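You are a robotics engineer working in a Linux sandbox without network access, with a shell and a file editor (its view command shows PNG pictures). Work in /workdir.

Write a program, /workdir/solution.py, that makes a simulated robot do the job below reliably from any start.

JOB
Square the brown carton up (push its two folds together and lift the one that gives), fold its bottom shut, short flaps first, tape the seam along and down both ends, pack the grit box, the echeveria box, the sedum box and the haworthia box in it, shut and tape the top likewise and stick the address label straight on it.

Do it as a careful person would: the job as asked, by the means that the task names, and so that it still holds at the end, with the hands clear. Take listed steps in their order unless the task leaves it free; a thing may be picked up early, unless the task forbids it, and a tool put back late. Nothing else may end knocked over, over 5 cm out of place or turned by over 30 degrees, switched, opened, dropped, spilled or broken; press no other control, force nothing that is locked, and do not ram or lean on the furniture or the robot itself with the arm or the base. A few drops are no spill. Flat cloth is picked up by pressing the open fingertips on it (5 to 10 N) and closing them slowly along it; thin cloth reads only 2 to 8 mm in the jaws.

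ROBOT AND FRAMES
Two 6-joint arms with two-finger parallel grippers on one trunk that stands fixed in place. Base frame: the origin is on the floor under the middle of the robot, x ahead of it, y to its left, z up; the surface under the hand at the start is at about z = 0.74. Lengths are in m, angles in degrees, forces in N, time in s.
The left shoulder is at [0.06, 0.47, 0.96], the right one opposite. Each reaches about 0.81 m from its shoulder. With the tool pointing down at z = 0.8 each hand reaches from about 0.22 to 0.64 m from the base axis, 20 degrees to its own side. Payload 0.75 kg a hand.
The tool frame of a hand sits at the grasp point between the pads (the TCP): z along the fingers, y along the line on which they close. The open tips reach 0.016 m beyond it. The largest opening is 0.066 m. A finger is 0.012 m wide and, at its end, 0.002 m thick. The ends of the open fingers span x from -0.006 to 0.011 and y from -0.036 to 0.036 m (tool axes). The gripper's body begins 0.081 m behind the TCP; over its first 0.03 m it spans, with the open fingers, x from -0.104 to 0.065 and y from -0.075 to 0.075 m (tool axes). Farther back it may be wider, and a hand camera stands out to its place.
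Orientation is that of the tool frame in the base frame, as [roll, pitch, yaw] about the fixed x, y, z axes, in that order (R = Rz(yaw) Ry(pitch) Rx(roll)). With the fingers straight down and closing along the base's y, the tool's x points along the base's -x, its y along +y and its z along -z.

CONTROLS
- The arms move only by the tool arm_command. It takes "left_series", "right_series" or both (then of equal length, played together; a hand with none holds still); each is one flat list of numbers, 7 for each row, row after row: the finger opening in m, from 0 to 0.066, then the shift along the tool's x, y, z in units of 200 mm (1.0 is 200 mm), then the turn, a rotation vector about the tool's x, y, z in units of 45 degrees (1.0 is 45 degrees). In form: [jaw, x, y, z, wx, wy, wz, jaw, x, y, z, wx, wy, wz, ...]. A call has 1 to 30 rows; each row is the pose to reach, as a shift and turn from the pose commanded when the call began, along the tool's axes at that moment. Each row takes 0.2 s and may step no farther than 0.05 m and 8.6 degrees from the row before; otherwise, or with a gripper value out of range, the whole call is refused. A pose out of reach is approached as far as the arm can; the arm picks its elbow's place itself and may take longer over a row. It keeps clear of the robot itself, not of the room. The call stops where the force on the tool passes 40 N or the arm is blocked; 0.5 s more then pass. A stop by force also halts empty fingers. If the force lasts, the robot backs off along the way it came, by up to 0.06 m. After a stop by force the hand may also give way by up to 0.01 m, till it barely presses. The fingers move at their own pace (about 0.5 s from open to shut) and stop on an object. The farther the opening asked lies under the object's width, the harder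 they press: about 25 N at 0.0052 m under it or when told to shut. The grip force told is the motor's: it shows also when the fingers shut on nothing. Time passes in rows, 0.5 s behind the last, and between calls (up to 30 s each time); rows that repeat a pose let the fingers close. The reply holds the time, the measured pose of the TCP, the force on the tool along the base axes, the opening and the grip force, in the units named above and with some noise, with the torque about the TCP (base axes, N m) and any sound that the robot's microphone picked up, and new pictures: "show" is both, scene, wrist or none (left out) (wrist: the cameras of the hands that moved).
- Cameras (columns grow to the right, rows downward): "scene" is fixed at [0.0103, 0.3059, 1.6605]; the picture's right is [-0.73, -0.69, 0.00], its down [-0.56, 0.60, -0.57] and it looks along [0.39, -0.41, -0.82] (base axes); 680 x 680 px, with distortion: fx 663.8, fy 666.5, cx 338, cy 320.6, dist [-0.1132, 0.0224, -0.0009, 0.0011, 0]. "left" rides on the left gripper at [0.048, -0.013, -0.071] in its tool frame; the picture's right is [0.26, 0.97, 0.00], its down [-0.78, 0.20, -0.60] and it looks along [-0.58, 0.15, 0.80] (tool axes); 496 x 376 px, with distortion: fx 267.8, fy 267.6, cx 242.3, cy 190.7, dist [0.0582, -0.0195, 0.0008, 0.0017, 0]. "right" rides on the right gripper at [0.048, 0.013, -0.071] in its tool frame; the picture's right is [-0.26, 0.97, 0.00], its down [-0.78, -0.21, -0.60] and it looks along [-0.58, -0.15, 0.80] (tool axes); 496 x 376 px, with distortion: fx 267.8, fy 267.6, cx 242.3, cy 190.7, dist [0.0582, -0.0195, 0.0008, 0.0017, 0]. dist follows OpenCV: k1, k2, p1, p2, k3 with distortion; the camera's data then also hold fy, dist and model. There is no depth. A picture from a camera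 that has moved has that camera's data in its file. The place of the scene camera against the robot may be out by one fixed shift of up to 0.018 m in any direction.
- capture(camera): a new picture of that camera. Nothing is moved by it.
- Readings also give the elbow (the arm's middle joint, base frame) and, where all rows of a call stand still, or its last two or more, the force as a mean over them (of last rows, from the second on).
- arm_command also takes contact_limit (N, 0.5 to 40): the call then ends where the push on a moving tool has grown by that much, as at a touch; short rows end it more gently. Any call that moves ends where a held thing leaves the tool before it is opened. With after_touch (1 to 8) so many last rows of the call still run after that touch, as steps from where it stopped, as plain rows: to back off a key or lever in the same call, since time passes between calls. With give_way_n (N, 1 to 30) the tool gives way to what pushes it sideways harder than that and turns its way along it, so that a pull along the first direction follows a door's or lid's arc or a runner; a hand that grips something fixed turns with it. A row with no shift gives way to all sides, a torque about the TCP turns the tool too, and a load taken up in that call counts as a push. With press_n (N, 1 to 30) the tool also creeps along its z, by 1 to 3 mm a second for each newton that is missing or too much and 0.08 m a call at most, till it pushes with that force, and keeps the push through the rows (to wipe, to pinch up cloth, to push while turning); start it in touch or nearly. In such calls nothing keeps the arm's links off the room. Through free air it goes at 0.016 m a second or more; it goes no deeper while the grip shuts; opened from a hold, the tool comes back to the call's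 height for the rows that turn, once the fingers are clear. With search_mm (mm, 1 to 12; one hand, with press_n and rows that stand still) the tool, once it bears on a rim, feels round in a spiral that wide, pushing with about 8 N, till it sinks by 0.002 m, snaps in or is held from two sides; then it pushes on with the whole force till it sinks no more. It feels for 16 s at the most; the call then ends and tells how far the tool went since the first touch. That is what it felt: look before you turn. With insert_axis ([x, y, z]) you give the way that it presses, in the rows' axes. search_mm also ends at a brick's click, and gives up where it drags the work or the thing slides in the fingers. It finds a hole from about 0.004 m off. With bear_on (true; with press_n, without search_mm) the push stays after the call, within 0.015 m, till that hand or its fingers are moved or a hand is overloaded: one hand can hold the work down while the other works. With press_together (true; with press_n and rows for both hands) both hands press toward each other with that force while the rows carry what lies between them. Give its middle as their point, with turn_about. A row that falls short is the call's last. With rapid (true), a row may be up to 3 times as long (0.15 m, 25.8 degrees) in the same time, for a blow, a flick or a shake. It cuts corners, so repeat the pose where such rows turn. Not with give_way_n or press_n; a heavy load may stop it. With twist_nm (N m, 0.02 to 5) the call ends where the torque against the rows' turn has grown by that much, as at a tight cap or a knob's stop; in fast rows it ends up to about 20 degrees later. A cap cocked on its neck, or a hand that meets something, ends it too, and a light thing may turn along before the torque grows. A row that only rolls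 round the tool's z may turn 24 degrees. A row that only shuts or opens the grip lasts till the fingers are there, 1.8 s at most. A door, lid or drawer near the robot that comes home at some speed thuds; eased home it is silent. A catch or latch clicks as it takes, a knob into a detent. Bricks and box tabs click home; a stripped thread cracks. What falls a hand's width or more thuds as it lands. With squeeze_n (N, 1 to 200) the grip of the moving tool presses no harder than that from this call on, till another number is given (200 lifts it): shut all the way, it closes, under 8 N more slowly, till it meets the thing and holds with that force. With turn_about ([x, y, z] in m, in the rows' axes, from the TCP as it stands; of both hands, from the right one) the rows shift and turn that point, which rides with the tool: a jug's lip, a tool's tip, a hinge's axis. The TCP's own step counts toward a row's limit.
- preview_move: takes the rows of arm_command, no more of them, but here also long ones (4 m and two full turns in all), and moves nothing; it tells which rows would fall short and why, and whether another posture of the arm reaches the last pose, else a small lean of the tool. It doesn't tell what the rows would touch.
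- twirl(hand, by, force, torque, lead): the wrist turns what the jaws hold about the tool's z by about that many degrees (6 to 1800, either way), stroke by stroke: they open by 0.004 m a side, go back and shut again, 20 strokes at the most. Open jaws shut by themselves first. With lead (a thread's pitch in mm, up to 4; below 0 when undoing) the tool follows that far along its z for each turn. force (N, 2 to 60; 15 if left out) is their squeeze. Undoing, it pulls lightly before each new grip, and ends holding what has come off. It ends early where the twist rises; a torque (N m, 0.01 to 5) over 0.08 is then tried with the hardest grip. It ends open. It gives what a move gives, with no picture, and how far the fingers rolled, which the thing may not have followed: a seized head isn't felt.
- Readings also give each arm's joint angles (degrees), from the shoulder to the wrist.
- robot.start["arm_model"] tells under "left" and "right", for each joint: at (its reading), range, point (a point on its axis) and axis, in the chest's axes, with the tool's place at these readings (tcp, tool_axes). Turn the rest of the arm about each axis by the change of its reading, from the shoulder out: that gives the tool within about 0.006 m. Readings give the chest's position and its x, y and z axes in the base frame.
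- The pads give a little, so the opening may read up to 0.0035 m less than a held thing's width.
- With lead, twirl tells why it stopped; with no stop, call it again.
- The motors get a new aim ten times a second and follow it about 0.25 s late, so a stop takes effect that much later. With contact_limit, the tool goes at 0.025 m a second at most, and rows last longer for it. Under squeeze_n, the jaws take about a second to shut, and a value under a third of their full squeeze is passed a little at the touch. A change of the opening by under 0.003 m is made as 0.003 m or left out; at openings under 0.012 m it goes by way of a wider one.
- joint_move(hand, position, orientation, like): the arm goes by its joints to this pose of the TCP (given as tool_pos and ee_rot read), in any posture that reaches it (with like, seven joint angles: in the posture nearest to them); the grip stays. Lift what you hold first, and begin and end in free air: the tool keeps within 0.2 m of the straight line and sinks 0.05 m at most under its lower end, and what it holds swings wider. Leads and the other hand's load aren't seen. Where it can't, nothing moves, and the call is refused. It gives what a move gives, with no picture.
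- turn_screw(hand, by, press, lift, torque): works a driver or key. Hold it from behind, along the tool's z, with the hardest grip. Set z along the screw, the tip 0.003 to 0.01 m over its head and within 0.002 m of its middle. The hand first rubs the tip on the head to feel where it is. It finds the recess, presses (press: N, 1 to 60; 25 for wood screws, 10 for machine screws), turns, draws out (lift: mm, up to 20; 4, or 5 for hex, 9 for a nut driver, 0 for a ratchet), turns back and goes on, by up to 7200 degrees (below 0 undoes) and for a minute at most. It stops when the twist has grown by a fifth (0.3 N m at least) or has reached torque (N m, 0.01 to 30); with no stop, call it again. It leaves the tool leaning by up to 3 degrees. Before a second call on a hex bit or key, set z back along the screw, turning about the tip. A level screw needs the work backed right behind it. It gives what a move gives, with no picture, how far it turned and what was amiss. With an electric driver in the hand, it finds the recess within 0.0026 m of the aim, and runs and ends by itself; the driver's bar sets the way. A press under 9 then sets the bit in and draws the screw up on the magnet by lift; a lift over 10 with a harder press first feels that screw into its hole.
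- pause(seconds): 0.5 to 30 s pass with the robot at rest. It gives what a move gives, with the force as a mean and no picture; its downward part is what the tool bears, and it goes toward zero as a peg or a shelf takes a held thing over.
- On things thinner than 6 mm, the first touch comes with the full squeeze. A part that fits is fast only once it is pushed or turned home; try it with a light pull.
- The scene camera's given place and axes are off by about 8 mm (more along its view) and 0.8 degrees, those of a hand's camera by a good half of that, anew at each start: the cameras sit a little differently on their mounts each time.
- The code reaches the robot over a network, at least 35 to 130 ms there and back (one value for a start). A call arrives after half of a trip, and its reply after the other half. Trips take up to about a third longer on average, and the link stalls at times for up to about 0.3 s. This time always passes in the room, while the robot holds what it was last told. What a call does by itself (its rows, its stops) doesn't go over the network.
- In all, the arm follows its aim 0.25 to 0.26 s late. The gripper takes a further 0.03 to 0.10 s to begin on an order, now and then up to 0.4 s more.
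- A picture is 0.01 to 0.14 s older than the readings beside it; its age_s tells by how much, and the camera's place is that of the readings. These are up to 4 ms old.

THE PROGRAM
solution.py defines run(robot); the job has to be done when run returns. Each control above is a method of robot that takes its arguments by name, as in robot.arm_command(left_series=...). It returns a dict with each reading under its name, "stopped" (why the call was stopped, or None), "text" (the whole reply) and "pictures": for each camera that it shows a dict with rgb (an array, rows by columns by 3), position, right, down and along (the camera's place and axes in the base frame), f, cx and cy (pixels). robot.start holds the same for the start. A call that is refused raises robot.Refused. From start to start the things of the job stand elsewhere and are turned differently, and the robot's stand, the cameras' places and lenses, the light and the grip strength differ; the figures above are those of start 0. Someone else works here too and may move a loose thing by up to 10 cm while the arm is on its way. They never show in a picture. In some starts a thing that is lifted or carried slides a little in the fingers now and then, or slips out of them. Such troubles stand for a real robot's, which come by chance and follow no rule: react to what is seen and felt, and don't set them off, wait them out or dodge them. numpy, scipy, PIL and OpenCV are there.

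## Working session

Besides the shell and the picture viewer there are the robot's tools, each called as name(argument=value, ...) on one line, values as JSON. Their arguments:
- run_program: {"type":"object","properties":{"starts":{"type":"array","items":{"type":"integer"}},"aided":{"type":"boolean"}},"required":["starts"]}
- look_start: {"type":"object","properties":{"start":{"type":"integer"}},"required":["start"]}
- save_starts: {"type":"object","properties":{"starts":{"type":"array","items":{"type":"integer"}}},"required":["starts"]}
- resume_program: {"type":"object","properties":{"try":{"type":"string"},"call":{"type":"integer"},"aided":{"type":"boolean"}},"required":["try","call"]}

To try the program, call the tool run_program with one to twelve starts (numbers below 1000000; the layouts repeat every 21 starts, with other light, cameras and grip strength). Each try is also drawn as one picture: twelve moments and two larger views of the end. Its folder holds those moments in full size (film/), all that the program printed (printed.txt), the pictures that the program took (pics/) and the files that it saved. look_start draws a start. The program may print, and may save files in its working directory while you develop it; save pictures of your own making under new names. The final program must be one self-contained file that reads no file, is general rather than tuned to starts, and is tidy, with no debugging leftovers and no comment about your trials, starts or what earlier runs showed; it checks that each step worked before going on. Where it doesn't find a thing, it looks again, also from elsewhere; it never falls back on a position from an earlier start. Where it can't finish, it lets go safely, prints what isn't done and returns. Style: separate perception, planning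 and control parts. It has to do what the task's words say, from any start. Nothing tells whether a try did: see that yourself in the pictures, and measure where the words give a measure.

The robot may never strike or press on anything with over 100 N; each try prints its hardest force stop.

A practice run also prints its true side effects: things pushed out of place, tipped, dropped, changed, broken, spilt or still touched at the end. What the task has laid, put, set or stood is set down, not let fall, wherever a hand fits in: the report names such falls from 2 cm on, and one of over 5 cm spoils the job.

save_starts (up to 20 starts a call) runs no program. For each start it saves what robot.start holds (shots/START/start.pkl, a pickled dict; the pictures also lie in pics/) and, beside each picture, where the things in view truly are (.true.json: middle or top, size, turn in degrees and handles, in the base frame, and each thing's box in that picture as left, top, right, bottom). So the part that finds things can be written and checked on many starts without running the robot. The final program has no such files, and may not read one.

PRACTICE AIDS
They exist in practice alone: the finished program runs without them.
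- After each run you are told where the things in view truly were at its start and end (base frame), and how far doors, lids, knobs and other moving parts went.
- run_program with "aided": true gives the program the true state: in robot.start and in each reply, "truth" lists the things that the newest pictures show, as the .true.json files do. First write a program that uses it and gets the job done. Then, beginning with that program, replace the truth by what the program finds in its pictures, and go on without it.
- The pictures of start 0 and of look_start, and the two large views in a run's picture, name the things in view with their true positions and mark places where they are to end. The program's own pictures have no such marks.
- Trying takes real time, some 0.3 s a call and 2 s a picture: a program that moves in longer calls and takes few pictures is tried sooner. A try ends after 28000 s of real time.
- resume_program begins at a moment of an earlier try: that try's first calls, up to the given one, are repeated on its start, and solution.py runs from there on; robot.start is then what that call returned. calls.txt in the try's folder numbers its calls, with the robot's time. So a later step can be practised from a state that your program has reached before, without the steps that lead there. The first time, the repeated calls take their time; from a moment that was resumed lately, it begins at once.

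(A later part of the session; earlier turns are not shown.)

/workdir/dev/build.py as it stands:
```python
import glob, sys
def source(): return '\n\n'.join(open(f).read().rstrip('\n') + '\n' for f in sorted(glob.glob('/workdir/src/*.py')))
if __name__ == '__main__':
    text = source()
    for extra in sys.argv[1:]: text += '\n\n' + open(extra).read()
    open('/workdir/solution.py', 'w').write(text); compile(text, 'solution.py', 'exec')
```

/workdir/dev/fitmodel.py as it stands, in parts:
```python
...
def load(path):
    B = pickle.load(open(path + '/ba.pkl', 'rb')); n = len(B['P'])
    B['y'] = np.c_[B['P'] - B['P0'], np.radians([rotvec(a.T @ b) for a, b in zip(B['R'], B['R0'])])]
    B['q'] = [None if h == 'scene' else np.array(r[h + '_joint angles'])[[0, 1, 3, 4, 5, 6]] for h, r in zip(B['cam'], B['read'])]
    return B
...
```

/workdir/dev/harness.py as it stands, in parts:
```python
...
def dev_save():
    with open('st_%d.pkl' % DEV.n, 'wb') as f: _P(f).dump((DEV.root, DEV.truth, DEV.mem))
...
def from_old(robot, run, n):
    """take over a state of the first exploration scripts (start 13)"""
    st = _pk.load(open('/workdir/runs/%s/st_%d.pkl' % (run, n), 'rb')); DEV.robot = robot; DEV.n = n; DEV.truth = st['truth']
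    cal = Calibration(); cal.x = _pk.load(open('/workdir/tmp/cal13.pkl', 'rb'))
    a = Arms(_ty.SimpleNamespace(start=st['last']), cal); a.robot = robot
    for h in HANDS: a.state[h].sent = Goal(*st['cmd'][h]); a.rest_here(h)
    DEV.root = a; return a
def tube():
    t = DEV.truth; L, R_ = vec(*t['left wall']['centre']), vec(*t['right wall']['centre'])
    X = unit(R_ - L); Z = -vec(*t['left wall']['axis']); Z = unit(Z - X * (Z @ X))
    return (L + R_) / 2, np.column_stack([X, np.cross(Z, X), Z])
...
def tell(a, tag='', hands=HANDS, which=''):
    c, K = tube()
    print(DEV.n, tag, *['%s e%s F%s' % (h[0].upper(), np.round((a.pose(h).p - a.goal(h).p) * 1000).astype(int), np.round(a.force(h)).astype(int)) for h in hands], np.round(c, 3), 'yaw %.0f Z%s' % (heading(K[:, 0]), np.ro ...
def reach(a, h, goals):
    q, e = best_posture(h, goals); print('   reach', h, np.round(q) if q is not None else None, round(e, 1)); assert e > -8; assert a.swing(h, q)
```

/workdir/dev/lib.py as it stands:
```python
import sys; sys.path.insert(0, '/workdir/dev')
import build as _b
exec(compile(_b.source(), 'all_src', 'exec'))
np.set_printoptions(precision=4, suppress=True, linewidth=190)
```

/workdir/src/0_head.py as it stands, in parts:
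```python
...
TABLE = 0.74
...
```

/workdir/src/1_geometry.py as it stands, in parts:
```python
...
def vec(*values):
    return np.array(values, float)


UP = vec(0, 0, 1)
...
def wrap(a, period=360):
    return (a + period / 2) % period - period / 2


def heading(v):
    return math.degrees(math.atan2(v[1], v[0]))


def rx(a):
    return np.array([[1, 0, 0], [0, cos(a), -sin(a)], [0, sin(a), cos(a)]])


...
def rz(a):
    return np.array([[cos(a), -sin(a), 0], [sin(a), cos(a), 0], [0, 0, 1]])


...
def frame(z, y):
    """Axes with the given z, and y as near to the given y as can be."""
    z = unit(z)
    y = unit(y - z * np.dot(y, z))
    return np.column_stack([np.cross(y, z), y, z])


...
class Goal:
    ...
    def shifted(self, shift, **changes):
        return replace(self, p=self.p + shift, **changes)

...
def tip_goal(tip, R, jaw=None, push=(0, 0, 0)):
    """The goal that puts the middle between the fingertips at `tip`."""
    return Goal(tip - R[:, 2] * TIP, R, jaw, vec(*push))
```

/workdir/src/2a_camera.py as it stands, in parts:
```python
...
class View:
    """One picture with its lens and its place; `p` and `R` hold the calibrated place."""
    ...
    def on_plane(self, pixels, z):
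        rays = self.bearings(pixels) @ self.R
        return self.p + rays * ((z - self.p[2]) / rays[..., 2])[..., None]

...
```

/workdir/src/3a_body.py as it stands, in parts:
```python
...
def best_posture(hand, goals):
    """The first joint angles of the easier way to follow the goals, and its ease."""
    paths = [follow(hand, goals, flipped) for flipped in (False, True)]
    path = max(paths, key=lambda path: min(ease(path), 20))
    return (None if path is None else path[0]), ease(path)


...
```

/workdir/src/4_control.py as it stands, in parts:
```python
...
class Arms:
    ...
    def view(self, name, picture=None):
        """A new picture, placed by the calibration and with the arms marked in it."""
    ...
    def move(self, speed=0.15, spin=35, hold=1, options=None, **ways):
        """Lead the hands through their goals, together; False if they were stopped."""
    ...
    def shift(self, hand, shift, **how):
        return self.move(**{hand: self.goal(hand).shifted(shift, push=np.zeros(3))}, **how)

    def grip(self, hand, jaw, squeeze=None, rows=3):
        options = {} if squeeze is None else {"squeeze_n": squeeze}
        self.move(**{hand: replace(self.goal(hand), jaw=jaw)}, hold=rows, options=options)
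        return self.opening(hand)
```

```bash
cd /workdir && cat src/2a_camera.py src/3a_body.py
```

```text
# ----------------------------------------------------------------------------
# Perception: cameras and self-calibration
# ----------------------------------------------------------------------------

class View:
    """One picture with its lens and its place; `p` and `R` hold the calibrated place."""

    def __init__(self, name, picture, joints=None):
        self.name, self.joints, self.rgb = name, joints, np.asarray(picture["rgb"])
        u, _, vt = np.linalg.svd(np.array([picture[k] for k in ("right", "down", "along")], float))
        self.told = np.array(picture["position"], float), u @ vt
        self.p, self.R = self.told
        self.K = np.array([[picture["f"], 0, picture["cx"]],
                           [0, picture.get("fy", picture["f"]), picture["cy"]], [0, 0, 1.0]])
        self.dist = np.array(picture.get("dist", [0] * 5), float)
        self.free = np.ones(self.rgb.shape[:2], bool)

    def project(self, points):
        local = (np.asarray(points, float) - self.p) @ self.R.T
        x, y = np.moveaxis(local[..., :2] / np.maximum(local[..., 2:], 1e-4), -1, 0)
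        k1, k2, p1, p2, k3 = self.dist
        r2 = np.minimum(x * x + y * y, 2.5)
        gain = 1 + r2 * (k1 + r2 * (k2 + r2 * k3))
        u = x * gain + 2 * p1 * x * y + p2 * (r2 + 2 * x * x)
        v = y * gain + p1 * (r2 + 2 * y * y) + 2 * p2 * x * y
        return np.stack([self.K[0, 0] * u + self.K[0, 2], self.K[1, 1] * v + self.K[1, 2]], -1)

    def bearings(self, pixels):
        """Unit rays in the camera's axes."""
        pixels = np.asarray(pixels, float)
        flat = cv2.undistortPoints(pixels.reshape(-1, 1, 2), self.K, self.dist).reshape(-1, 2)
        return unit(np.c_[flat, np.ones(len(flat))]).reshape(pixels.shape[:-1] + (3,))

    def on_plane(self, pixels, z):
        rays = self.bearings(pixels) @ self.R
        return self.p + rays * ((z - self.p[2]) / rays[..., 2])[..., None]

    def sees(self, pixels):
        """Whether these pixels lie in the picture and are not hidden by the robot."""
        rows, columns = self.free.shape
        u, v = pixels[..., 0], pixels[..., 1]
        inside = (u > 1) & (u < columns - 2) & (v > 1) & (v < rows - 2)
        return inside & self.free[np.clip(v, 0, rows - 1).round().astype(int),
                                  np.clip(u, 0, columns - 1).round().astype(int)]

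    def sample(self, pixels, image=None):
        """Interpolated values of the picture at a two-dimensional array of pixels."""
        pixels = np.clip(pixels, -1e4, 1e4).astype(np.float32)
        return cv2.remap(self.rgb if image is None else image, pixels[..., 0], pixels[..., 1],
                         cv2.INTER_LINEAR, borderMode=cv2.BORDER_REPLICATE)


class Calibration:
    """The offsets of the joint readings and of the cameras' mounts.

    They are found by a bundle adjustment over features that several pictures share.
    """
    SLOTS = {"left": slice(6, 12), "right": slice(18, 24), "scene": slice(24, 30)}
    JOINTS = {"left": slice(0, 6), "right": slice(12, 18)}
    SPREAD = np.r_[np.tile([1.0, 0.3, 0.3, 3, 3, 3, 0.004, 0.004, 0.004, 0.25, 0.25, 0.25], 2),
                   [0.012] * 3, [0.8] * 3]

    def __init__(self):
        self.x = np.zeros(30)
        self.covariance = np.diag(self.SPREAD ** 2)
        self.landmarks = np.zeros((0, 3))

    def offsets(self, hand):
        return self.x[self.JOINTS[hand]]

    def place(self, view):
        """Give the view its true place; returns how that place varies with the unknowns."""
        p, R = view.told
        axes = np.eye(3)
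        slope = np.zeros((6, 30))
        if view.name != "scene":
            q = view.joints + self.offsets(view.name)
            tcp_told, axes_told = forward(view.name, view.joints)[:2]
            tcp, axes = forward(view.name, q)[:2]
            change = axes @ axes_told.T
            p, R = tcp + change @ (p - tcp_told), R @ change.T
            directions, points = joint_axes(view.name, q)
            slope[:, self.JOINTS[view.name]] = np.radians(
                np.c_[np.cross(directions, p - points), directions].T)
        mount = self.x[self.SLOTS[view.name]]
        view.p, view.R = p + axes @ mount[:3], R @ turned(axes @ mount[3:]).T
        slope[:, self.SLOTS[view.name]] = np.kron(np.diag([1, math.radians(1)]), axes)
        return slope

    def tool_spread(self, hand, q):
        """Standard error of the TCP's place at these joint angles."""
        directions, points = joint_axes(hand, q)
        slope = np.radians(np.cross(directions, forward(hand, q)[0] - points)).T
        block = self.covariance[self.JOINTS[hand], self.JOINTS[hand]]
        return math.sqrt(np.trace(slope @ block @ slope.T))

    def solve(self, views):
        marks = [find_features(view) for view in views]
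        pairs = {(a, b): match_features(marks[a][1], marks[b][1])
                 for a in range(len(views)) for b in range(a)}
        for tolerance in (0.06, 0.01, 0.003):
            for view in views:
                self.place(view)
            tracks = link_features(views, marks, pairs, tolerance)
            if len(tracks) < 30:
                return
            self.adjust(views, marks, tracks, coarse=tolerance > 0.005)

    def adjust(self, views, marks, tracks, coarse):
        seen_by = np.array([v for track in tracks for v, _ in track])
        point_of = np.array([k for k, track in enumerate(tracks) for _ in track])
        bearings = np.array([marks[v][0][i] for track in tracks for v, i in track])
        across = unit(np.cross(bearings, [0, 1, 0]))
        focal = np.array([views[v].K[0, 0] for v in seen_by])
        gauge = np.stack([across, np.cross(bearings, across)], 1) * focal[:, None, None]

        def per_point(values):
            total = np.zeros((len(tracks),) + values.shape[1:])
            np.add.at(total, point_of, values)
            return total

        points = None
        for step in range(14):
            slopes = np.array([self.place(view) for view in views])[seen_by]
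            origins = np.array([view.p for view in views])[seen_by]
            planes = gauge @ np.array([view.R for view in views])[seen_by]
            if points is None:
                normal = planes.transpose(0, 2, 1) @ planes
                points = np.linalg.solve(per_point(normal) + np.eye(3),
                                         per_point(normal @ origins[..., None]))[..., 0]
            rays = points[point_of] - origins
            depth = np.linalg.norm(rays, axis=1)[:, None, None]
            rays = unit(rays)[:, None, :]
            error = (planes * rays).sum(2, keepdims=True)
            miss = np.linalg.norm(error[..., 0], axis=1)
            weight = 1 / (1 + (miss / max(0.8, 30 * coarse * 0.6 ** step)) ** 2)[:, None, None]
            by_point = (planes - error * rays) / depth
            by_unknown = np.concatenate([-by_point, np.cross(planes, rays)], 2) @ slopes
            wp, wu = ((j * weight).transpose(0, 2, 1) for j in (by_point, by_unknown))
            soft = np.linalg.inv(per_point(wp @ by_point) + 100 * np.eye(3))
            link, pull = per_point(wu @ by_point), per_point(wp @ error)
            self.covariance = np.linalg.inv(
                (wu @ by_unknown).sum(0) - (link @ soft @ link.transpose(0, 2, 1)).sum(0)
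                + np.diag(self.SPREAD ** -2))
            change = -self.covariance @ (((wu @ error).sum(0) - (link @ soft @ pull).sum(0))[:, 0]
                                         + self.x / self.SPREAD ** 2)
            self.x = self.x + change
            points = points - (soft @ (pull + link.transpose(0, 2, 1) @ change[:, None]))[..., 0]
        sure = (per_point(1.0 * (miss < 1)) >= 3) & (np.trace(soft, axis1=1, axis2=2) < 0.004 ** 2)
        self.landmarks = points[sure]
        for view in views:
            self.place(view)


def find_features(view):
    """Bearings and descriptors of the picture's SIFT features."""
    sift = cv2.SIFT_create(contrastThreshold=0.015, enable_precise_upscale=True)
    keys, looks = sift.detectAndCompute(cv2.cvtColor(view.rgb, cv2.COLOR_RGB2GRAY),
                                        view.free.astype(np.uint8))
    if len(keys) < 2:
        return np.zeros((0, 3)), np.zeros((0, 128))
    return (view.bearings([key.pt for key in keys]),
            np.sqrt(looks / (looks.sum(1, keepdims=True) + 1e-9)))


def match_features(a, b):
    if min(len(a), len(b)) < 2:
        return np.zeros(0, int), np.zeros(0, int)
    likeness = a @ b.T
    mine, best = np.arange(len(a)), likeness.argmax(1)
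    apart = np.sqrt(np.maximum(2 - 2 * np.partition(likeness, -2, axis=1)[:, -2:], 0))
    good = (likeness.argmax(0)[best] == mine) & (apart[:, 1] < 0.8 * apart[:, 0])
    return mine[good], best[good]


def link_features(views, marks, pairs, tolerance):
    """Chain the matches whose rays meet in the room into tracks of (view, feature)."""
    parent = {}

    def root(key):
        while parent.setdefault(key, key) != key:
            key = parent[key]
        return key

    for (a, b), (i, j) in pairs.items():
        ray_a, ray_b = marks[a][0][i] @ views[a].R, marks[b][0][j] @ views[b].R
        base = views[b].p - views[a].p
        c = (ray_a * ray_b).sum(1)
        s = (ray_a @ base - c * (ray_b @ base)) / np.maximum(1 - c * c, 1e-9)
        t = s * c - ray_b @ base
        gap = np.linalg.norm(ray_a * s[:, None] - base - ray_b * t[:, None], axis=1)
        good = (np.minimum(s, t) > 0.08) & (np.maximum(s, t) < 2) & (gap < tolerance * (s + t))
        i, j = i[good], j[good]
        if tolerance > 0.02 and len(i) >= 10:
            flat = [m[:, :2] / m[:, 2:] for m in (marks[a][0][i], marks[b][0][j])]
            fits = cv2.findEssentialMat(*flat, np.eye(3), cv2.RANSAC, 0.999, 0.004)[1]
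            fits = np.zeros(len(i), bool) if fits is None else fits.ravel() > 0
            i, j = i[fits], j[fits]
        if len(i) >= (10 if tolerance > 0.02 else 4):
            for x, y in zip(i, j):
                parent[root((a, x))] = root((b, y))
    tracks = {}
    for key in list(parent):
        tracks.setdefault(root(key), []).append(key)
    return [t for t in tracks.values() if len({v for v, _ in t}) > 0.8 * len(t)]
# ----------------------------------------------------------------------------
# Planning: the robot's shape, clearances and postures
# ----------------------------------------------------------------------------

def finger_points(jaw, side, depths=(0, 0.015, 0.035, 0.055, 0.075, 0.095)):
    """Points on the edges of one wedge-shaped finger, in the tool's axes."""
    return np.array([(0.0025 + sx * (0.006 + 0.305 * min(d, 0.075)),
                      side * (jaw / 2 + across), TIP - d)
                     for d in depths for sx in (-1, 1)
                     for across in (0.07 * d, 0.002 + 0.384 * min(d, 0.08))])


def grid_points(xs, ys, zs):
    return np.array(list(itertools.product(xs, ys, zs)), float)


RAIL = grid_points((-0.035, 0.015), np.linspace(-0.072, 0.072, 7), (-0.081, -0.115))
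HOUSING = grid_points((-0.12, -0.09, -0.06), (-0.022, 0.022), (-0.1, -0.15))
LENS = grid_points((0.04, 0.066), (-0.024, 0.024), (-0.078, -0.1))


def body_spheres(hand, q, jaw):
    """Centres and radii of spheres that outline an arm and its gripper."""
    tcp, R, elbow, wrist = forward(hand, q)
    hard = np.vstack([finger_points(jaw, -1), finger_points(jaw, 1), RAIL, HOUSING, LENS])
    links = np.vstack([np.linspace(tcp - 0.135 * R[:, 2], wrist, 3),
                       np.linspace(wrist, elbow, 8)[1:],
                       np.linspace(elbow, SHOULDER[hand], 6)[1:-1]])
    return (np.vstack([tcp + hard @ R.T, links]),
            np.r_[np.zeros(len(hard)), np.full(len(links), 0.04)])


def clearance(hand, q, jaw, obstacles, above_table=True):
    """Least distance between the arm and the obstacles."""
    points, radii = body_spheres(hand, q, jaw)
    gaps = [(block.distance(points) - radii).min() for block in obstacles]
    if above_table:
        gaps.append((points[:, 2] - radii).min() - TABLE)
    return min(gaps, default=1.0)


def arms_apart(q, jaw):
    """Least distance between the two arms."""
    (a, ra), (b, rb) = (body_spheres(hand, q[hand], jaw[hand]) for hand in HANDS)
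    return (np.linalg.norm(a[:, None] - b, axis=2) - ra[:, None] - rb).min()


def follow(hand, goals, flipped):
    """Joint angles along the goals, beginning with the given bend of the wrist; None if the
    arm cannot follow them."""
    path = [inverse(hand, goals[0].p, goals[0].R, flipped)]
    for goal in densified(goals)[1:]:
        if path[-1] is None:
            return None
        path.append(inverse_near(hand, goal.p, goal.R, path[-1]))
    return None if path[-1] is None else np.array(path)


def ease(path):
    """How comfortable a joint path is: degrees left to the limits and to the straight wrist."""
    if path is None:
        return -math.inf
    return min(min(joint_margin(q) for q in path) - 5, np.abs(path[:, 4]).min() - 6)


def best_posture(hand, goals):
    """The first joint angles of the easier way to follow the goals, and its ease."""
    paths = [follow(hand, goals, flipped) for flipped in (False, True)]
    path = max(paths, key=lambda path: min(ease(path), 20))
    return (None if path is None else path[0]), ease(path)


def steps_between(a, b, shift, turn):
    return max(1, math.ceil(norm(b.p - a.p) / shift - 1e-6),
               math.ceil(norm(turn_of(a.R.T @ b.R)) / turn - 1e-6))


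def between(a, b, count):
    """`count` evenly spaced goals from just after a up to b."""
    turn = turn_of(a.R.T @ b.R)
    return [Goal(a.p + (b.p - a.p) * t, a.R @ turned(turn * t), b.jaw,
                 a.push + (b.push - a.push) * t) for t in np.arange(1, count + 1) / count]


def densified(goals, shift=0.03, turn=10):
    out = [goals[0]]
    for a, b in zip(goals, goals[1:]):
        out += between(a, b, steps_between(a, b, shift, turn))
    return out


def hide_robot(view, q, jaw):
    """Mark the pixels of a view that the arms cover."""
    covered = np.zeros(view.free.shape, np.uint8)

    def cover(points):
        local = (points - view.p) @ view.R.T
        shown = local[:, 2] > np.maximum(0.004, 0.62 * np.hypot(local[:, 0], local[:, 1]))
        if shown.sum() > 2:
            cv2.fillConvexPoly(covered, cv2.convexHull(view.project(points[shown]).astype(int)), 1)

    ball = unit(grid_points((-1, 0.01, 1), (-1, 0.01, 1), (-1, 0.01, 1)))
    for hand in HANDS:
        tcp, R, elbow, wrist = forward(hand, q[hand])
        parts = []
        for side in (-1, 1):
            edges = finger_points(jaw[hand], side, np.linspace(0, 0.095, 20)).reshape(-1, 4, 3)
            parts.append(np.linspace(edges[:, :, None], edges[:, None], 8).reshape(-1, 3))
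        if hand != view.name:
            parts += [RAIL, HOUSING, LENS]
            for a, b, radius in ((tcp - 0.125 * R[:, 2], wrist, 0.045), (wrist, elbow, 0.045),
                                 (elbow, SHOULDER[hand], 0.055)):
                cover((np.linspace(a, b, 6)[:, None] + radius * ball).reshape(-1, 3))
        for part in parts:
            cover(tcp + part @ R.T)
    view.free = cv2.dilate(covered, np.ones((7, 7) if view.name == "scene" else (15, 15))) == 0
```

```bash
cd /workdir && cat dev/harness.py tmp/ops.py tmp/e.py dev/plan_view.py dev/mont.py; ls runs/025_start13 runs/025_start13/pics runs/025_start13/film; cat runs/025_start13/printed.txt
```

```text
import pickle as _pk, types as _ty, sys as _sys, copyreg as _cr
np.set_printoptions(precision=4, suppress=True, linewidth=170)
_G = globals()
class _P(_pk.Pickler):
    def persistent_id(s, o):
        if o is DEV.robot: return 'robot'
        if isinstance(o, type) and _G.get(o.__name__) is o and o.__module__ == Goal.__module__: return 'cls:' + o.__name__
class _U(_pk.Unpickler):
    def persistent_load(s, k): return DEV.robot if k == 'robot' else _G[k[4:]]
DEV = _ty.SimpleNamespace(robot=None, n=0, truth={}, root=None, mem={})
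def dev_save():
    with open('st_%d.pkl' % DEV.n, 'wb') as f: _P(f).dump((DEV.root, DEV.truth, DEV.mem))
def dev_load(robot, run, n):
    DEV.robot = robot; DEV.n = n
    DEV.root, DEV.truth, DEV.mem = _U(open('/workdir/runs/%s/st_%d.pkl' % (run, n), 'rb')).load(); return DEV.root
def dev_note(r):
    for t in r.get('truth') or []: DEV.truth[t['name'].replace('brown carton ', '')] = dict(t, n=DEV.n)
_call = Arms.call
def _dev_call(self, name, **kw):
    if DEV.root is not None: dev_save()
    try: r = _call(self, name, **kw)
    except Exception as e: print('   REFUSED', name, str(e)[:200]); raise
    DEV.n += 1; dev_note(r); self.reading.pop('pictures', None); self.reading.pop('truth', None)
    odd = {k: x for k, x in r.items() if k not in ('text', 'truth', 'pictures', 'time', 'taken') and x is not None and not k.startswith(('left_', 'right_', 'chest', 'left joints', 'right joints', 'stops so', 'stopped in'))}
    if odd: print('   call', DEV.n, str(odd)[:150])
    return r
Arms.call = _dev_call
def from_old(robot, run, n):
    """take over a state of the first exploration scripts (start 13)"""
    st = _pk.load(open('/workdir/runs/%s/st_%d.pkl' % (run, n), 'rb')); DEV.robot = robot; DEV.n = n; DEV.truth = st['truth']
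    cal = Calibration(); cal.x = _pk.load(open('/workdir/tmp/cal13.pkl', 'rb'))
    a = Arms(_ty.SimpleNamespace(start=st['last']), cal); a.robot = robot
    for h in HANDS: a.state[h].sent = Goal(*st['cmd'][h]); a.rest_here(h)
    DEV.root = a; return a
def tube():
    t = DEV.truth; L, R_ = vec(*t['left wall']['centre']), vec(*t['right wall']['centre'])
    X = unit(R_ - L); Z = -vec(*t['left wall']['axis']); Z = unit(Z - X * (Z @ X))
    return (L + R_) / 2, np.column_stack([X, np.cross(Z, X), Z])
def flaps(which=''):
    return ' '.join('%s=%d%s' % (''.join(w[0] for w in k.split()), round(t['now']), '' if DEV.n - t.get('n', 0) < 1 else '?') for k, t in sorted(DEV.truth.items()) if 'now' in t and (which in k or k == 'left wall'))
def tell(a, tag='', hands=HANDS, which=''):
    c, K = tube()
    print(DEV.n, tag, *['%s e%s F%s' % (h[0].upper(), np.round((a.pose(h).p - a.goal(h).p) * 1000).astype(int), np.round(a.force(h)).astype(int)) for h in hands], np.round(c, 3), 'yaw %.0f Z%s' % (heading(K[:, 0]), np.round(K[:, 2], 2)), flaps(which))
def reach(a, h, goals):
    q, e = best_posture(h, goals); print('   reach', h, np.round(q) if q is not None else None, round(e, 1)); assert e > -8; assert a.swing(h, q)
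def roll(a, c, K, turn, section, at, goal_xy, goal_yaw, gamma=25, F=5, lift=0.008, log=lambda t: None):
    u = unit(K.T @ UP + (K @ rx(turn)).T @ UP); X = vec(1, 0, 0); dyaw = wrap(goal_yaw - heading(K[:, 0]))
    z = -X * cos(gamma) - u * sin(gamma); x = -u * cos(gamma) + X * sin(gamma); T = np.column_stack([x, np.cross(z, x), z])
    def hands(c, K, gap, F=0):
        return {'right': tip_goal(c + K @ vec(0.1135 + gap, *at), K @ T, OPEN, -F * K[:, 0]),
                'left': tip_goal(c + K @ vec(-0.1135 - gap, *at), aim(heading(K[:, 0]), 58, 180), 0.0, F * K[:, 0])}
    def on_way(t, lift):
        Ki = rz(dyaw * t) @ K @ rx(turn * t); ci = c + (vec(*goal_xy, 0) - c) * t; ci[2] = TABLE + lift - min((Ki @ vec(0, *q))[2] for q in section); return ci, Ki
    way = [hands(*on_way(i / 12, lift), 0, F) for i in range(13)]
    H = hands(c, K, 0.025)
    for h in HANDS: reach(a, h, [H[h].shifted(UP * 0.12), H[h]] + [w[h] for w in way])
    a.move(**H); log('beside')
    a.move(**{h: [hands(c, K, 0)[h], hands(c, K, 0, F)[h]] for h in H}, speed=0.04, hold=2); log('squeeze')
    a.move(**{h: [w[h] for w in way[:7]] for h in H}, speed=0.07, spin=20); log('half'); a.view('scene')
    a.move(**{h: [w[h] for w in way[7:]] for h in H}, speed=0.07, spin=20); log('turned')
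    a.move(**hands(*on_way(1, -0.001), 0, F), speed=0.025); log('down')
    a.move(**{h: [hands(*on_way(1, 0), 0)[h], hands(*on_way(1, 0), 0.03)[h]] for h in H}, speed=0.05); log('free')
    a.move(**{h: a.goal(h).shifted(UP * 0.12) for h in H})
def run(robot):
    a = from_old(robot, '019_start13', 40)
    a.shift('right', vec(0, -0.1, 0.06))
    c, K = tube()
    roll(a, c, K, -90, [(y, z) for y in (-0.079, 0.079) for z in (-0.123, 0.123)], (0, 0), (0.40, -0.12), -90, log=lambda t: tell(a, t, which='top'))
    a.view('scene'); a.view('left'); a.view('right'); tell(a); dev_save()
import json, glob, sys, numpy as np, cv2
sys.path.insert(0,'/workdir/dev')
from kin import *
def truth(n):
    T={}
    for f in glob.glob('/workdir/shots/%d/pics/*.true.json'%n):
        d=json.load(open(f)); d=d if isinstance(d,list) else d['things']
        for t in d: T[t['name']]=t
    return T
if __name__=='__main__':
    tiles=[]
    for n in range(20):
        T=truth(n); S=330; im=np.full((230,400,3),255,np.uint8)
        px=lambda p:(int((0.47-p[1])*S),int((0.86-p[0])*S))
        def rect(c,yaw,x0,x1,y0,y1,col):
            P=[np.array(c[:2])+Rz(yaw)[:2,:2]@vec(a,b) for a,b in((x0,y0),(x1,y0),(x1,y1),(x0,y1))]
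            cv2.polylines(im,[np.array([px(p) for p in P])],True,col,1,cv2.LINE_AA)
        for x in (0.3,0.5,0.7): cv2.line(im,px((x,0.5)),px((x,-0.8)),(225,225,225))
        for y in (-0.4,-0.2,0,0.2,0.4): cv2.line(im,px((0.1,y)),px((0.9,y)),(225,225,225) if y else (170,170,170))
        for h in SHOULDER: cv2.circle(im,px(SHOULDER[h]),int(0.595*S),(255,200,200))
        for k,t in T.items():
            if k=='brown carton': rect(t['centre'],t['yaw'],-.11,.26,-.123,.123,(0,80,160)); rect(t['centre'],t['yaw'],-.11,.11,-.048,.048,(0,80,160))
            elif 'carton' not in k and 'size' in t and 'centre' in t:
                a,b=t['size'][:2]; rect(t['centre'],t['yaw'],-a/2,a/2,-b/2,b/2,{'g':(90,90,90),'e':(0,160,0),'s':(0,200,220),'h':(200,0,200),'r':(0,0,255)}.get(k[0],(0,0,0)))
        cv2.putText(im,str(n),(3,15),0,0.5,(0,0,0)); cv2.rectangle(im,(0,0),(399,229),(0,0,0)); tiles.append(im)
        print(n,sorted(k for k in T if 'carton' not in k and 'box' not in k), [ (T[k]['centre'][:2],T[k]['yaw']) for k in ('red tape gun',) if k in T])
    cv2.imwrite('/workdir/tmp/m.png',np.vstack([np.hstack(tiles[i:i+4]) for i in range(0,20,4)]))
import sys, cv2, numpy as np
# usage: mont.py out cols scale files...
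out, cols, sc = sys.argv[1], int(sys.argv[2]), float(sys.argv[3])
ims = []
for f in sys.argv[4:]:
    im = cv2.imread(f)
    im = cv2.resize(im, None, fx=sc, fy=sc, interpolation=cv2.INTER_CUBIC if sc > 1 else cv2.INTER_AREA)
    cv2.putText(im, f.split('/')[-1][:-4], (4, 14), 0, 0.45, (0, 255, 255), 1)
    ims.append(im)
H = max(i.shape[0] for i in ims); W = max(i.shape[1] for i in ims)
rows = (len(ims) + cols - 1) // cols
M = np.zeros((rows * H, cols * W, 3), np.uint8)
for k, im in enumerate(ims):
    M[k // cols * H:k // cols * H + im.shape[0], k % cols * W:k % cols * W + im.shape[1]] = im
cv2.imwrite(out, M)
runs/025_start13:
calls.txt
film
film.png
pics
printed.txt
solution.py
st_40.pkl
st_41.pkl
st_42.pkl
st_43.pkl
st_44.pkl
st_45.pkl
st_46.pkl
st_47.pkl
st_48.pkl
st_49.pkl
st_50.pkl
st_51.pkl
st_52.pkl
st_53.pkl
st_54.pkl

runs/025_start13/film:
00_109s.png
01_130s.png
02_130s.png
03_137s.png
04_137s.png
05_144s.png
06_144s.png
07_151s.png
08_151s.png
09_151s.png
10_151s.png
11_152s.png

runs/025_start13/pics:
067_scene.json
067_scene.png
073_scene.json
073_scene.png
074_left.json
074_left.png
075_right.json
075_right.png
   reach left [36. 33. 82. 68. 52. 82.] 18.6
   reach right [  2.   8. 136. -80. -62. -11.] 16.2
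44 beside L e[1 0 2] F[-2  2  2] R e[ 1  1 -1] F[-2  1  3] [ 0.427 -0.133  0.819] yaw -95 Z[ 1.   -0.08  0.  ] btf=-3 ftf=0? ltf=8 lw=89 rtf=0
45 squeeze L e[5 2 4] F[-5 13  2] R e[ 3 -4 -1] F[-3 -9  3] [ 0.428 -0.132  0.819] yaw -94 Z[ 1.   -0.06  0.  ] btf=-3 ftf=0 ltf=8 lw=89 rtf=0
46 half L e[-7 -9  5] F[ 6 -3 -1] R e[1 4 4] F[-2 -2 -1] [ 0.412 -0.111  0.839] yaw -92 Z[ 1.   -0.04 -0.  ] btf=-3 ftf=-1 ltf=8 lw=64 rtf=0
48 turned L e[ -4 -17  29] F[ 2 -2 11] R e[2 7 6] F[-4 -2  3] [ 0.408 -0.1    0.818] yaw -93 Z[ 1.   -0.06  0.  ] btf=-3 ftf=0 ltf=8 lw=81 rtf=0
49 down L e[ -4 -18  37] F[-1  0 17] R e[ 2  7 10] F[-4 -4  9] [ 0.408 -0.1    0.818] yaw -93 Z[ 1.   -0.06  0.  ] btf=-3 ftf=0 ltf=8 lw=81 rtf=0
50 free L e[ 0  0 -3] F[ 4 -4 -3] R e[1 0 2] F[2 0 1] [ 0.408 -0.106  0.816] yaw -93 Z[ 1.   -0.05 -0.  ] btf=-3 ftf=0 ltf=8 lw=77 rtf=0
54  L e[ 1  0 -4] F[-1  0 -3] R e[-1  0  0] F[ 0  1 -2] [ 0.408 -0.106  0.816] yaw -93 Z[ 1.   -0.05 -0.  ] bbf=0 btf=-3 bw=103 fbf=1 ftf=0? lbf=0 ltf=8 lw=77 rbf=0 rtf=0 rw=77
```

```bash
cd /workdir && python3 dev/mont.py tmp/m.png 2 1 runs/025_start13/pics/067_scene.png runs/025_start13/pics/073_scene.png runs/025_start13/pics/074_left.png runs/025_start13/pics/075_right.png; python3 -c "
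import json
d=json.load(open('shots/13/pics/000_scene.true.json'))
d=d if isinstance(d,list) else d['things']
for t in d: print(t)
"; ls shots/13/pics
```

```text
{'name': 'brown carton', 'centre': [0.43, -0.155, 0.742], 'size': [0.22, 0.096, 0.004], 'yaw': -90.0, 'tilt': 0, 'foot_top_z': [0.74, 0.743]}
{'name': 'grit box', 'centre': [0.615, -0.047, 0.756], 'size': [0.075, 0.045, 0.032], 'yaw': 151.0, 'tilt': 0, 'foot_top_z': [0.74, 0.772], 'box': [393, 281, 443, 322]}
{'name': 'brown carton inside', 'top': [0.388, -0.155, 0.818], 'size': [0.208, 0.138], 'yaw': -90.0}
{'name': 'echeveria box', 'centre': [0.28, 0.183, 0.76], 'size': [0.085, 0.05, 0.04], 'yaw': 100.0, 'tilt': 0, 'foot_top_z': [0.74, 0.78], 'box': [199, 211, 237, 258]}
{'name': 'sedum box', 'centre': [0.469, 0.041, 0.76], 'size': [0.085, 0.05, 0.04], 'yaw': 115.0, 'tilt': 0, 'foot_top_z': [0.74, 0.78], 'box': [302, 247, 352, 301]}
{'name': 'haworthia box', 'centre': [0.427, 0.211, 0.76], 'size': [0.085, 0.05, 0.04], 'yaw': -160.0, 'tilt': 0, 'foot_top_z': [0.74, 0.78], 'box': [265, 192, 317, 237]}
{'name': 'address label', 'centre': [0.578, 0.07, 0.815], 'size': [0.07, 0.1, 0.0], 'yaw': -90.0, 'tilt': 0, 'foot_top_z': [0.814, 0.816], 'box': [353, 216, 416, 250]}
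{'name': 'brown carton left bottom flap', 'centre': [0.348, -0.12, 0.748], 'handles': [[0.318, -0.144, 0.749]], 'moves': 'turns', 'axis': [0.0, -1.0, 0.03], 'pivot': [0.386, -0.12, 0.748], 'now': 0.0, 'shut_open': [90.0, 0.0], 'box': [243, 323, 299, 401]}
{'name': 'brown carton front bottom flap', 'centre': [0.344, -0.155, 0.742], 'handles': [[0.314, -0.119, 0.742]], 'moves': 'turns', 'axis': [0.0, 1.0, 0.0], 'pivot': [0.382, -0.155, 0.742], 'now': 0.0, 'shut_open': [90.0, 0.0], 'box': [241, 331, 296, 404]}
{'name': 'brown carton left wall', 'centre': [0.43, -0.12, 0.748], 'moves': 'turns', 'axis': [-1.0, 0.0, 0.0], 'pivot': [0.43, -0.195, 0.749], 'now': 2.0, 'shut_open': [90.0, 0.0], 'box': [286, 314, 356, 394]}
{'name': 'brown carton left top flap', 'centre': [0.512, -0.12, 0.748], 'handles': [[0.542, -0.12, 0.748]], 'moves': 'turns', 'axis': [0.0, 1.0, -0.03], 'pivot': [0.474, -0.12, 0.748], 'now': 0.0, 'shut_open': [90.0, 0.0], 'box': [339, 309, 403, 384]}
{'name': 'brown carton back bottom flap', 'centre': [0.344, -0.305, 0.751], 'handles': [[0.314, -0.341, 0.751]], 'moves': 'turns', 'axis': [0.0, -1.0, 0.0], 'pivot': [0.382, -0.305, 0.751], 'now': 0.0, 'shut_open': [90.0, 0.0], 'box': [248, 396, 319, 542]}
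{'name': 'brown carton front top flap', 'centre': [0.516, -0.155, 0.742], 'handles': [[0.546, -0.155, 0.742]], 'moves': 'turns', 'axis': [0.0, -1.0, 0.0], 'pivot': [0.478, -0.155, 0.742], 'now': 0.0, 'shut_open': [90.0, 0.0], 'box': [356, 310, 404, 386]}
{'name': 'brown carton back wall', 'centre': [0.43, -0.305, 0.751], 'moves': 'turns', 'axis': [-1.0, 0.0, 0.0], 'pivot': [0.43, -0.415, 0.749], 'now': 178.0, 'shut_open': [90.0, 0.0], 'box': [296, 385, 391, 535]}
{'name': 'brown carton right bottom flap', 'centre': [0.347, -0.34, 0.744], 'handles': [[0.318, -0.316, 0.744]], 'moves': 'turns', 'axis': [0.0, 1.0, -0.03], 'pivot': [0.386, -0.34, 0.744], 'now': -0.0, 'shut_open': [90.0, 0.0], 'box': [266, 532, 318, 543]}
{'name': 'brown carton right wall', 'centre': [0.43, -0.34, 0.744], 'moves': 'turns', 'axis': [-1.0, 0.0, 0.0], 'pivot': [0.43, -0.265, 0.743], 'now': 2.0, 'shut_open': [90.0, 0.0], 'box': [323, 523, 387, 536]}
000_left.json
000_left.png
000_left.true.json
000_right.json
000_right.png
000_right.true.json
000_scene.json
000_scene.png
000_scene.true.json
```

View /workdir/tmp/m.png

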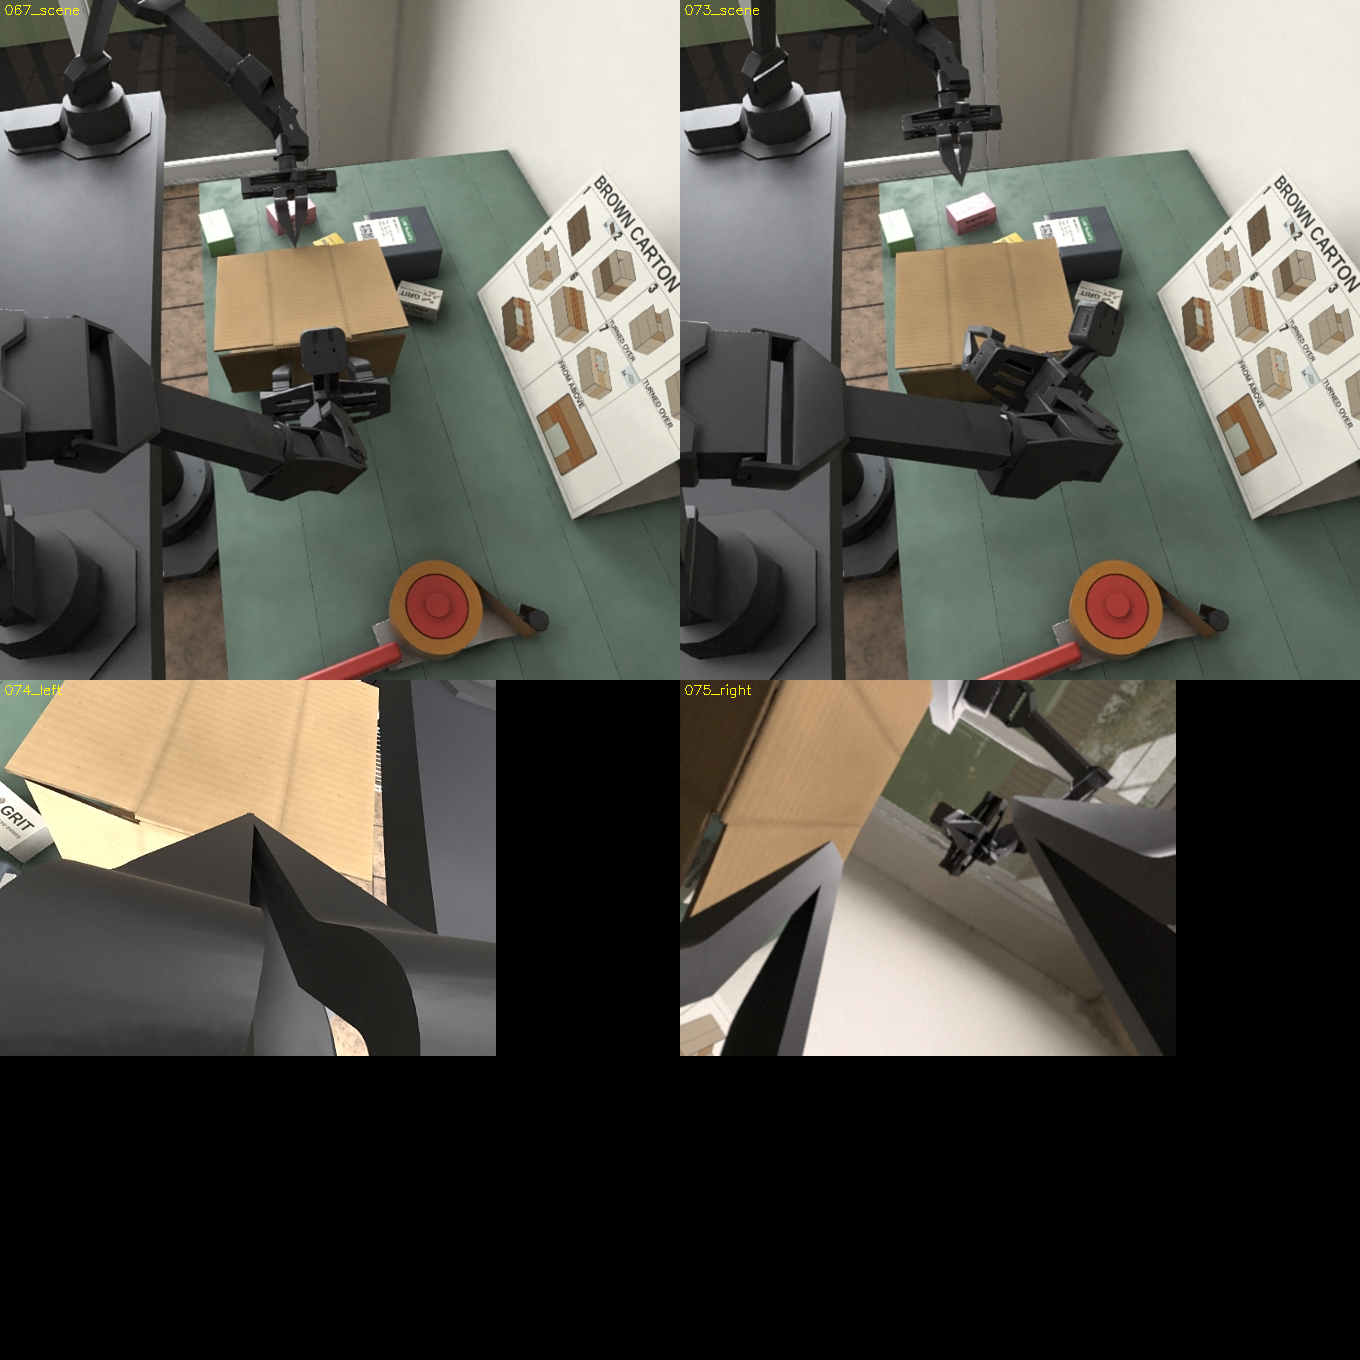

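View /workdir/start0/pics/000_scene.png

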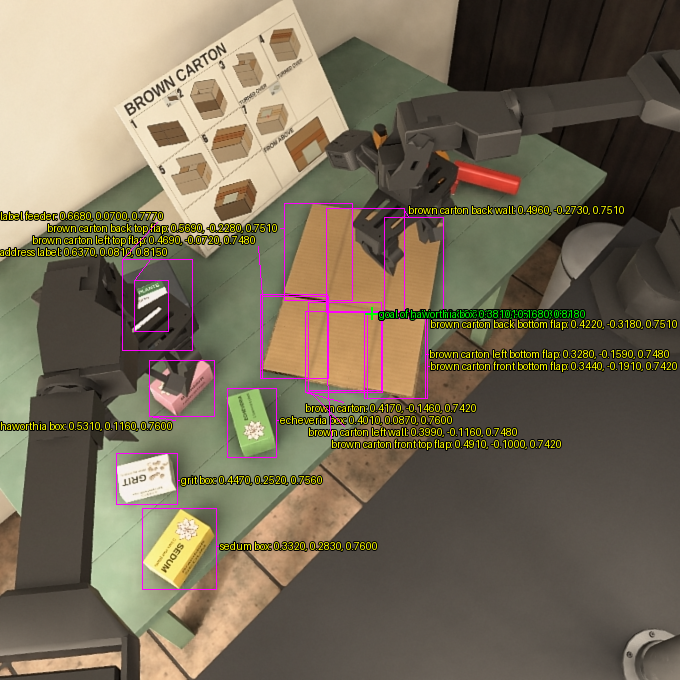

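```bash
cd /workdir && cat > tmp/t.py <<'EOF'
import sys; sys.path.insert(0,'dev')
from lib import *
import json
from PIL import Image
def load(f):
    d=json.load(open(f+'.json')); d['rgb']=np.array(Image.open(f+'.png').convert('RGB')); return View('scene',d)
v=load('runs/025_start13/pics/067_scene'); w=load('start0/pics/000_scene')
print(v.p,w.p)
for z in (0.76,0.78,0.80,0.82,0.84):
    print(z, np.round(v.on_plane(np.array([[160,93],[159,300],[152,660]]),z)[:,:2],3).tolist(), np.round(w.on_plane(np.array([[200,672],[440,435],[660,228]]),z)[:,:2],3).tolist())
EOF
python3 tmp/t.py; python3 -c "
import cv2
a=cv2.imread('/workdir/runs/025_start13/pics/073_scene.png')[160:530,460:680]
b=cv2.imread('/workdir/start0/pics/000_scene.png')[0:260,100:360]
a=cv2.resize(a,None,fx=2.5,fy=2.5,interpolation=cv2.INTER_CUBIC); b=cv2.resize(b,(925,925),interpolation=cv2.INTER_CUBIC)
import numpy as np
cv2.imwrite('/workdir/tmp/m.png',np.hstack([a,b]))"
```

```text
[ 0.3594 -0.6907  1.5387] [0.0103 0.3059 1.6605]
0.76 [[0.163, 0.744], [0.172, 0.031], [0.159, -0.546]] [[0.2, 0.355], [0.187, -0.102], [0.141, -0.717]]
0.78 [[0.168, 0.707], [0.177, 0.012], [0.164, -0.549]] [[0.196, 0.354], [0.183, -0.093], [0.138, -0.695]]
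0.8 [[0.173, 0.671], [0.182, -0.006], [0.169, -0.553]] [[0.192, 0.353], [0.179, -0.084], [0.136, -0.672]]
0.82 [[0.178, 0.634], [0.187, -0.025], [0.174, -0.557]] [[0.187, 0.352], [0.175, -0.075], [0.133, -0.649]]
0.84 [[0.183, 0.597], [0.192, -0.043], [0.179, -0.561]] [[0.183, 0.351], [0.171, -0.066], [0.13, -0.627]]
```

View /workdir/tmp/m.png

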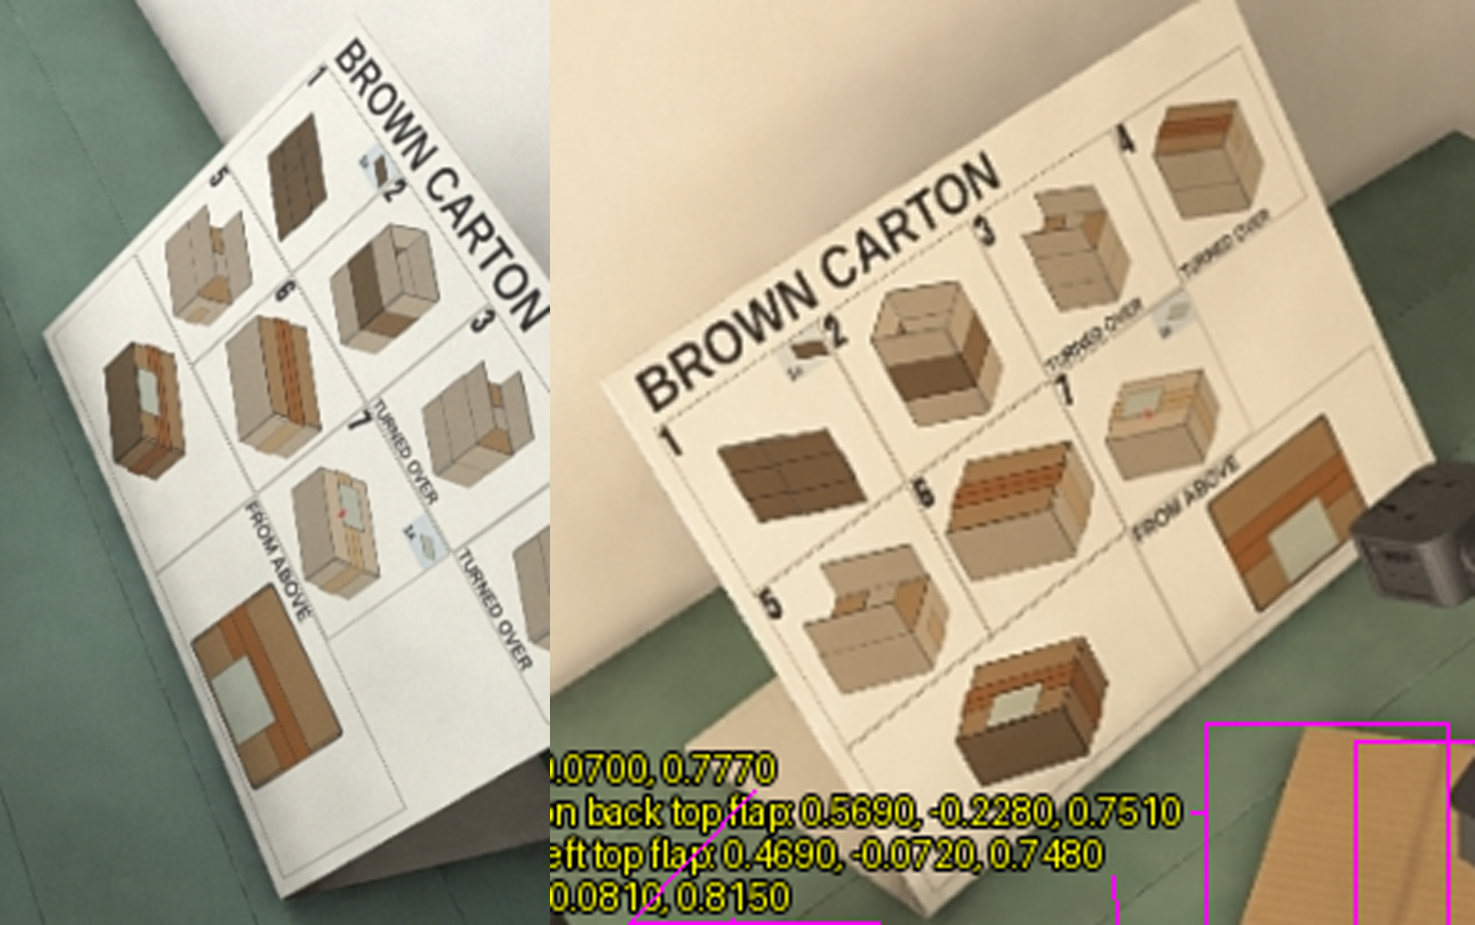

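```bash
cd /workdir && cat > tmp/ops.py <<'EOF'
def stand(a, c, K, goal_xy, goal_yaw, depth=0.017, log=lambda t: None, sgn=1):
    """K: X long, Z from the mouth into the tube, Y down"""
    h = 'right'; dyaw = wrap(goal_yaw - heading(K[:, 0]))
    def hand(c, K, s, jaw, back=0, tilt=0):
        return tip_goal(c + K @ vec(0, -0.075, -0.048 + depth - back), K @ rx(-tilt) @ frame(vec(0, 0, 1), vec(0, s, 0)), jaw)
    section = [(y, z) for y in (-0.078, 0.078) for z in (-0.123, 0.123)]
    def on_way(t, lift):
        Ki = rz(dyaw * t) @ K @ rx(-90 * t); ci = c + (vec(*goal_xy, 0) - c) * t; ci[2] = TABLE + lift - min((Ki @ vec(0, *q))[2] for q in section); return ci, Ki
    def plan(s):
        pre = [hand(c, K, s, 0.05, 0.105, 25).shifted(UP * 0.08), hand(c, K, s, 0.05, 0.105, 25), hand(c, K, s, 0.05, 0.05, 15), hand(c, K, s, 0.03, 0.02), hand(c, K, s, 0.03)]
        return pre, [hand(*on_way(i / 12, 0.02), s, 0.0) for i in range(13)]
    for s in (1, -1): print(s, best_posture(h, sum(plan(s), [])))
    s = max((1, -1), key=lambda s: best_posture(h, sum(plan(s), []))[1]); pre, way = plan(s)
    reach(a, h, pre + way)
    a.move(right=pre[1:], speed=0.08); log('at'); a.view('right')
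    print('width', a.grip(h, 0.0)); log('pinched')
    a.move(right=way[:1], speed=0.05); log('lift'); a.view('scene')
    a.move(right=way[1:7], speed=0.08, spin=25); log('half'); a.view('scene')
    a.move(right=way[7:], speed=0.08, spin=25); log('turned')
    a.move(right=hand(*on_way(1, 0), s, 0.0), speed=0.03); log('down')
    a.grip(h, 0.03); log('open')
    a.shift(h, UP * 0.11, speed=0.1); log('free')
EOF
cat > tmp/e.py <<'EOF'
def run(robot):
    a = from_old(robot, '019_start13', 40)
    a.shift('right', vec(0, -0.1, 0.06))
    c, K = tube()
    stand(a, c, K, (0.40, -0.12), -72, log=lambda t: tell(a, t, ('right',)))
    a.view('scene'); a.view('right'); tell(a); dev_save()
EOF
python3 dev/build.py dev/harness.py tmp/ops.py tmp/e.py
```

```text
(no output)
```

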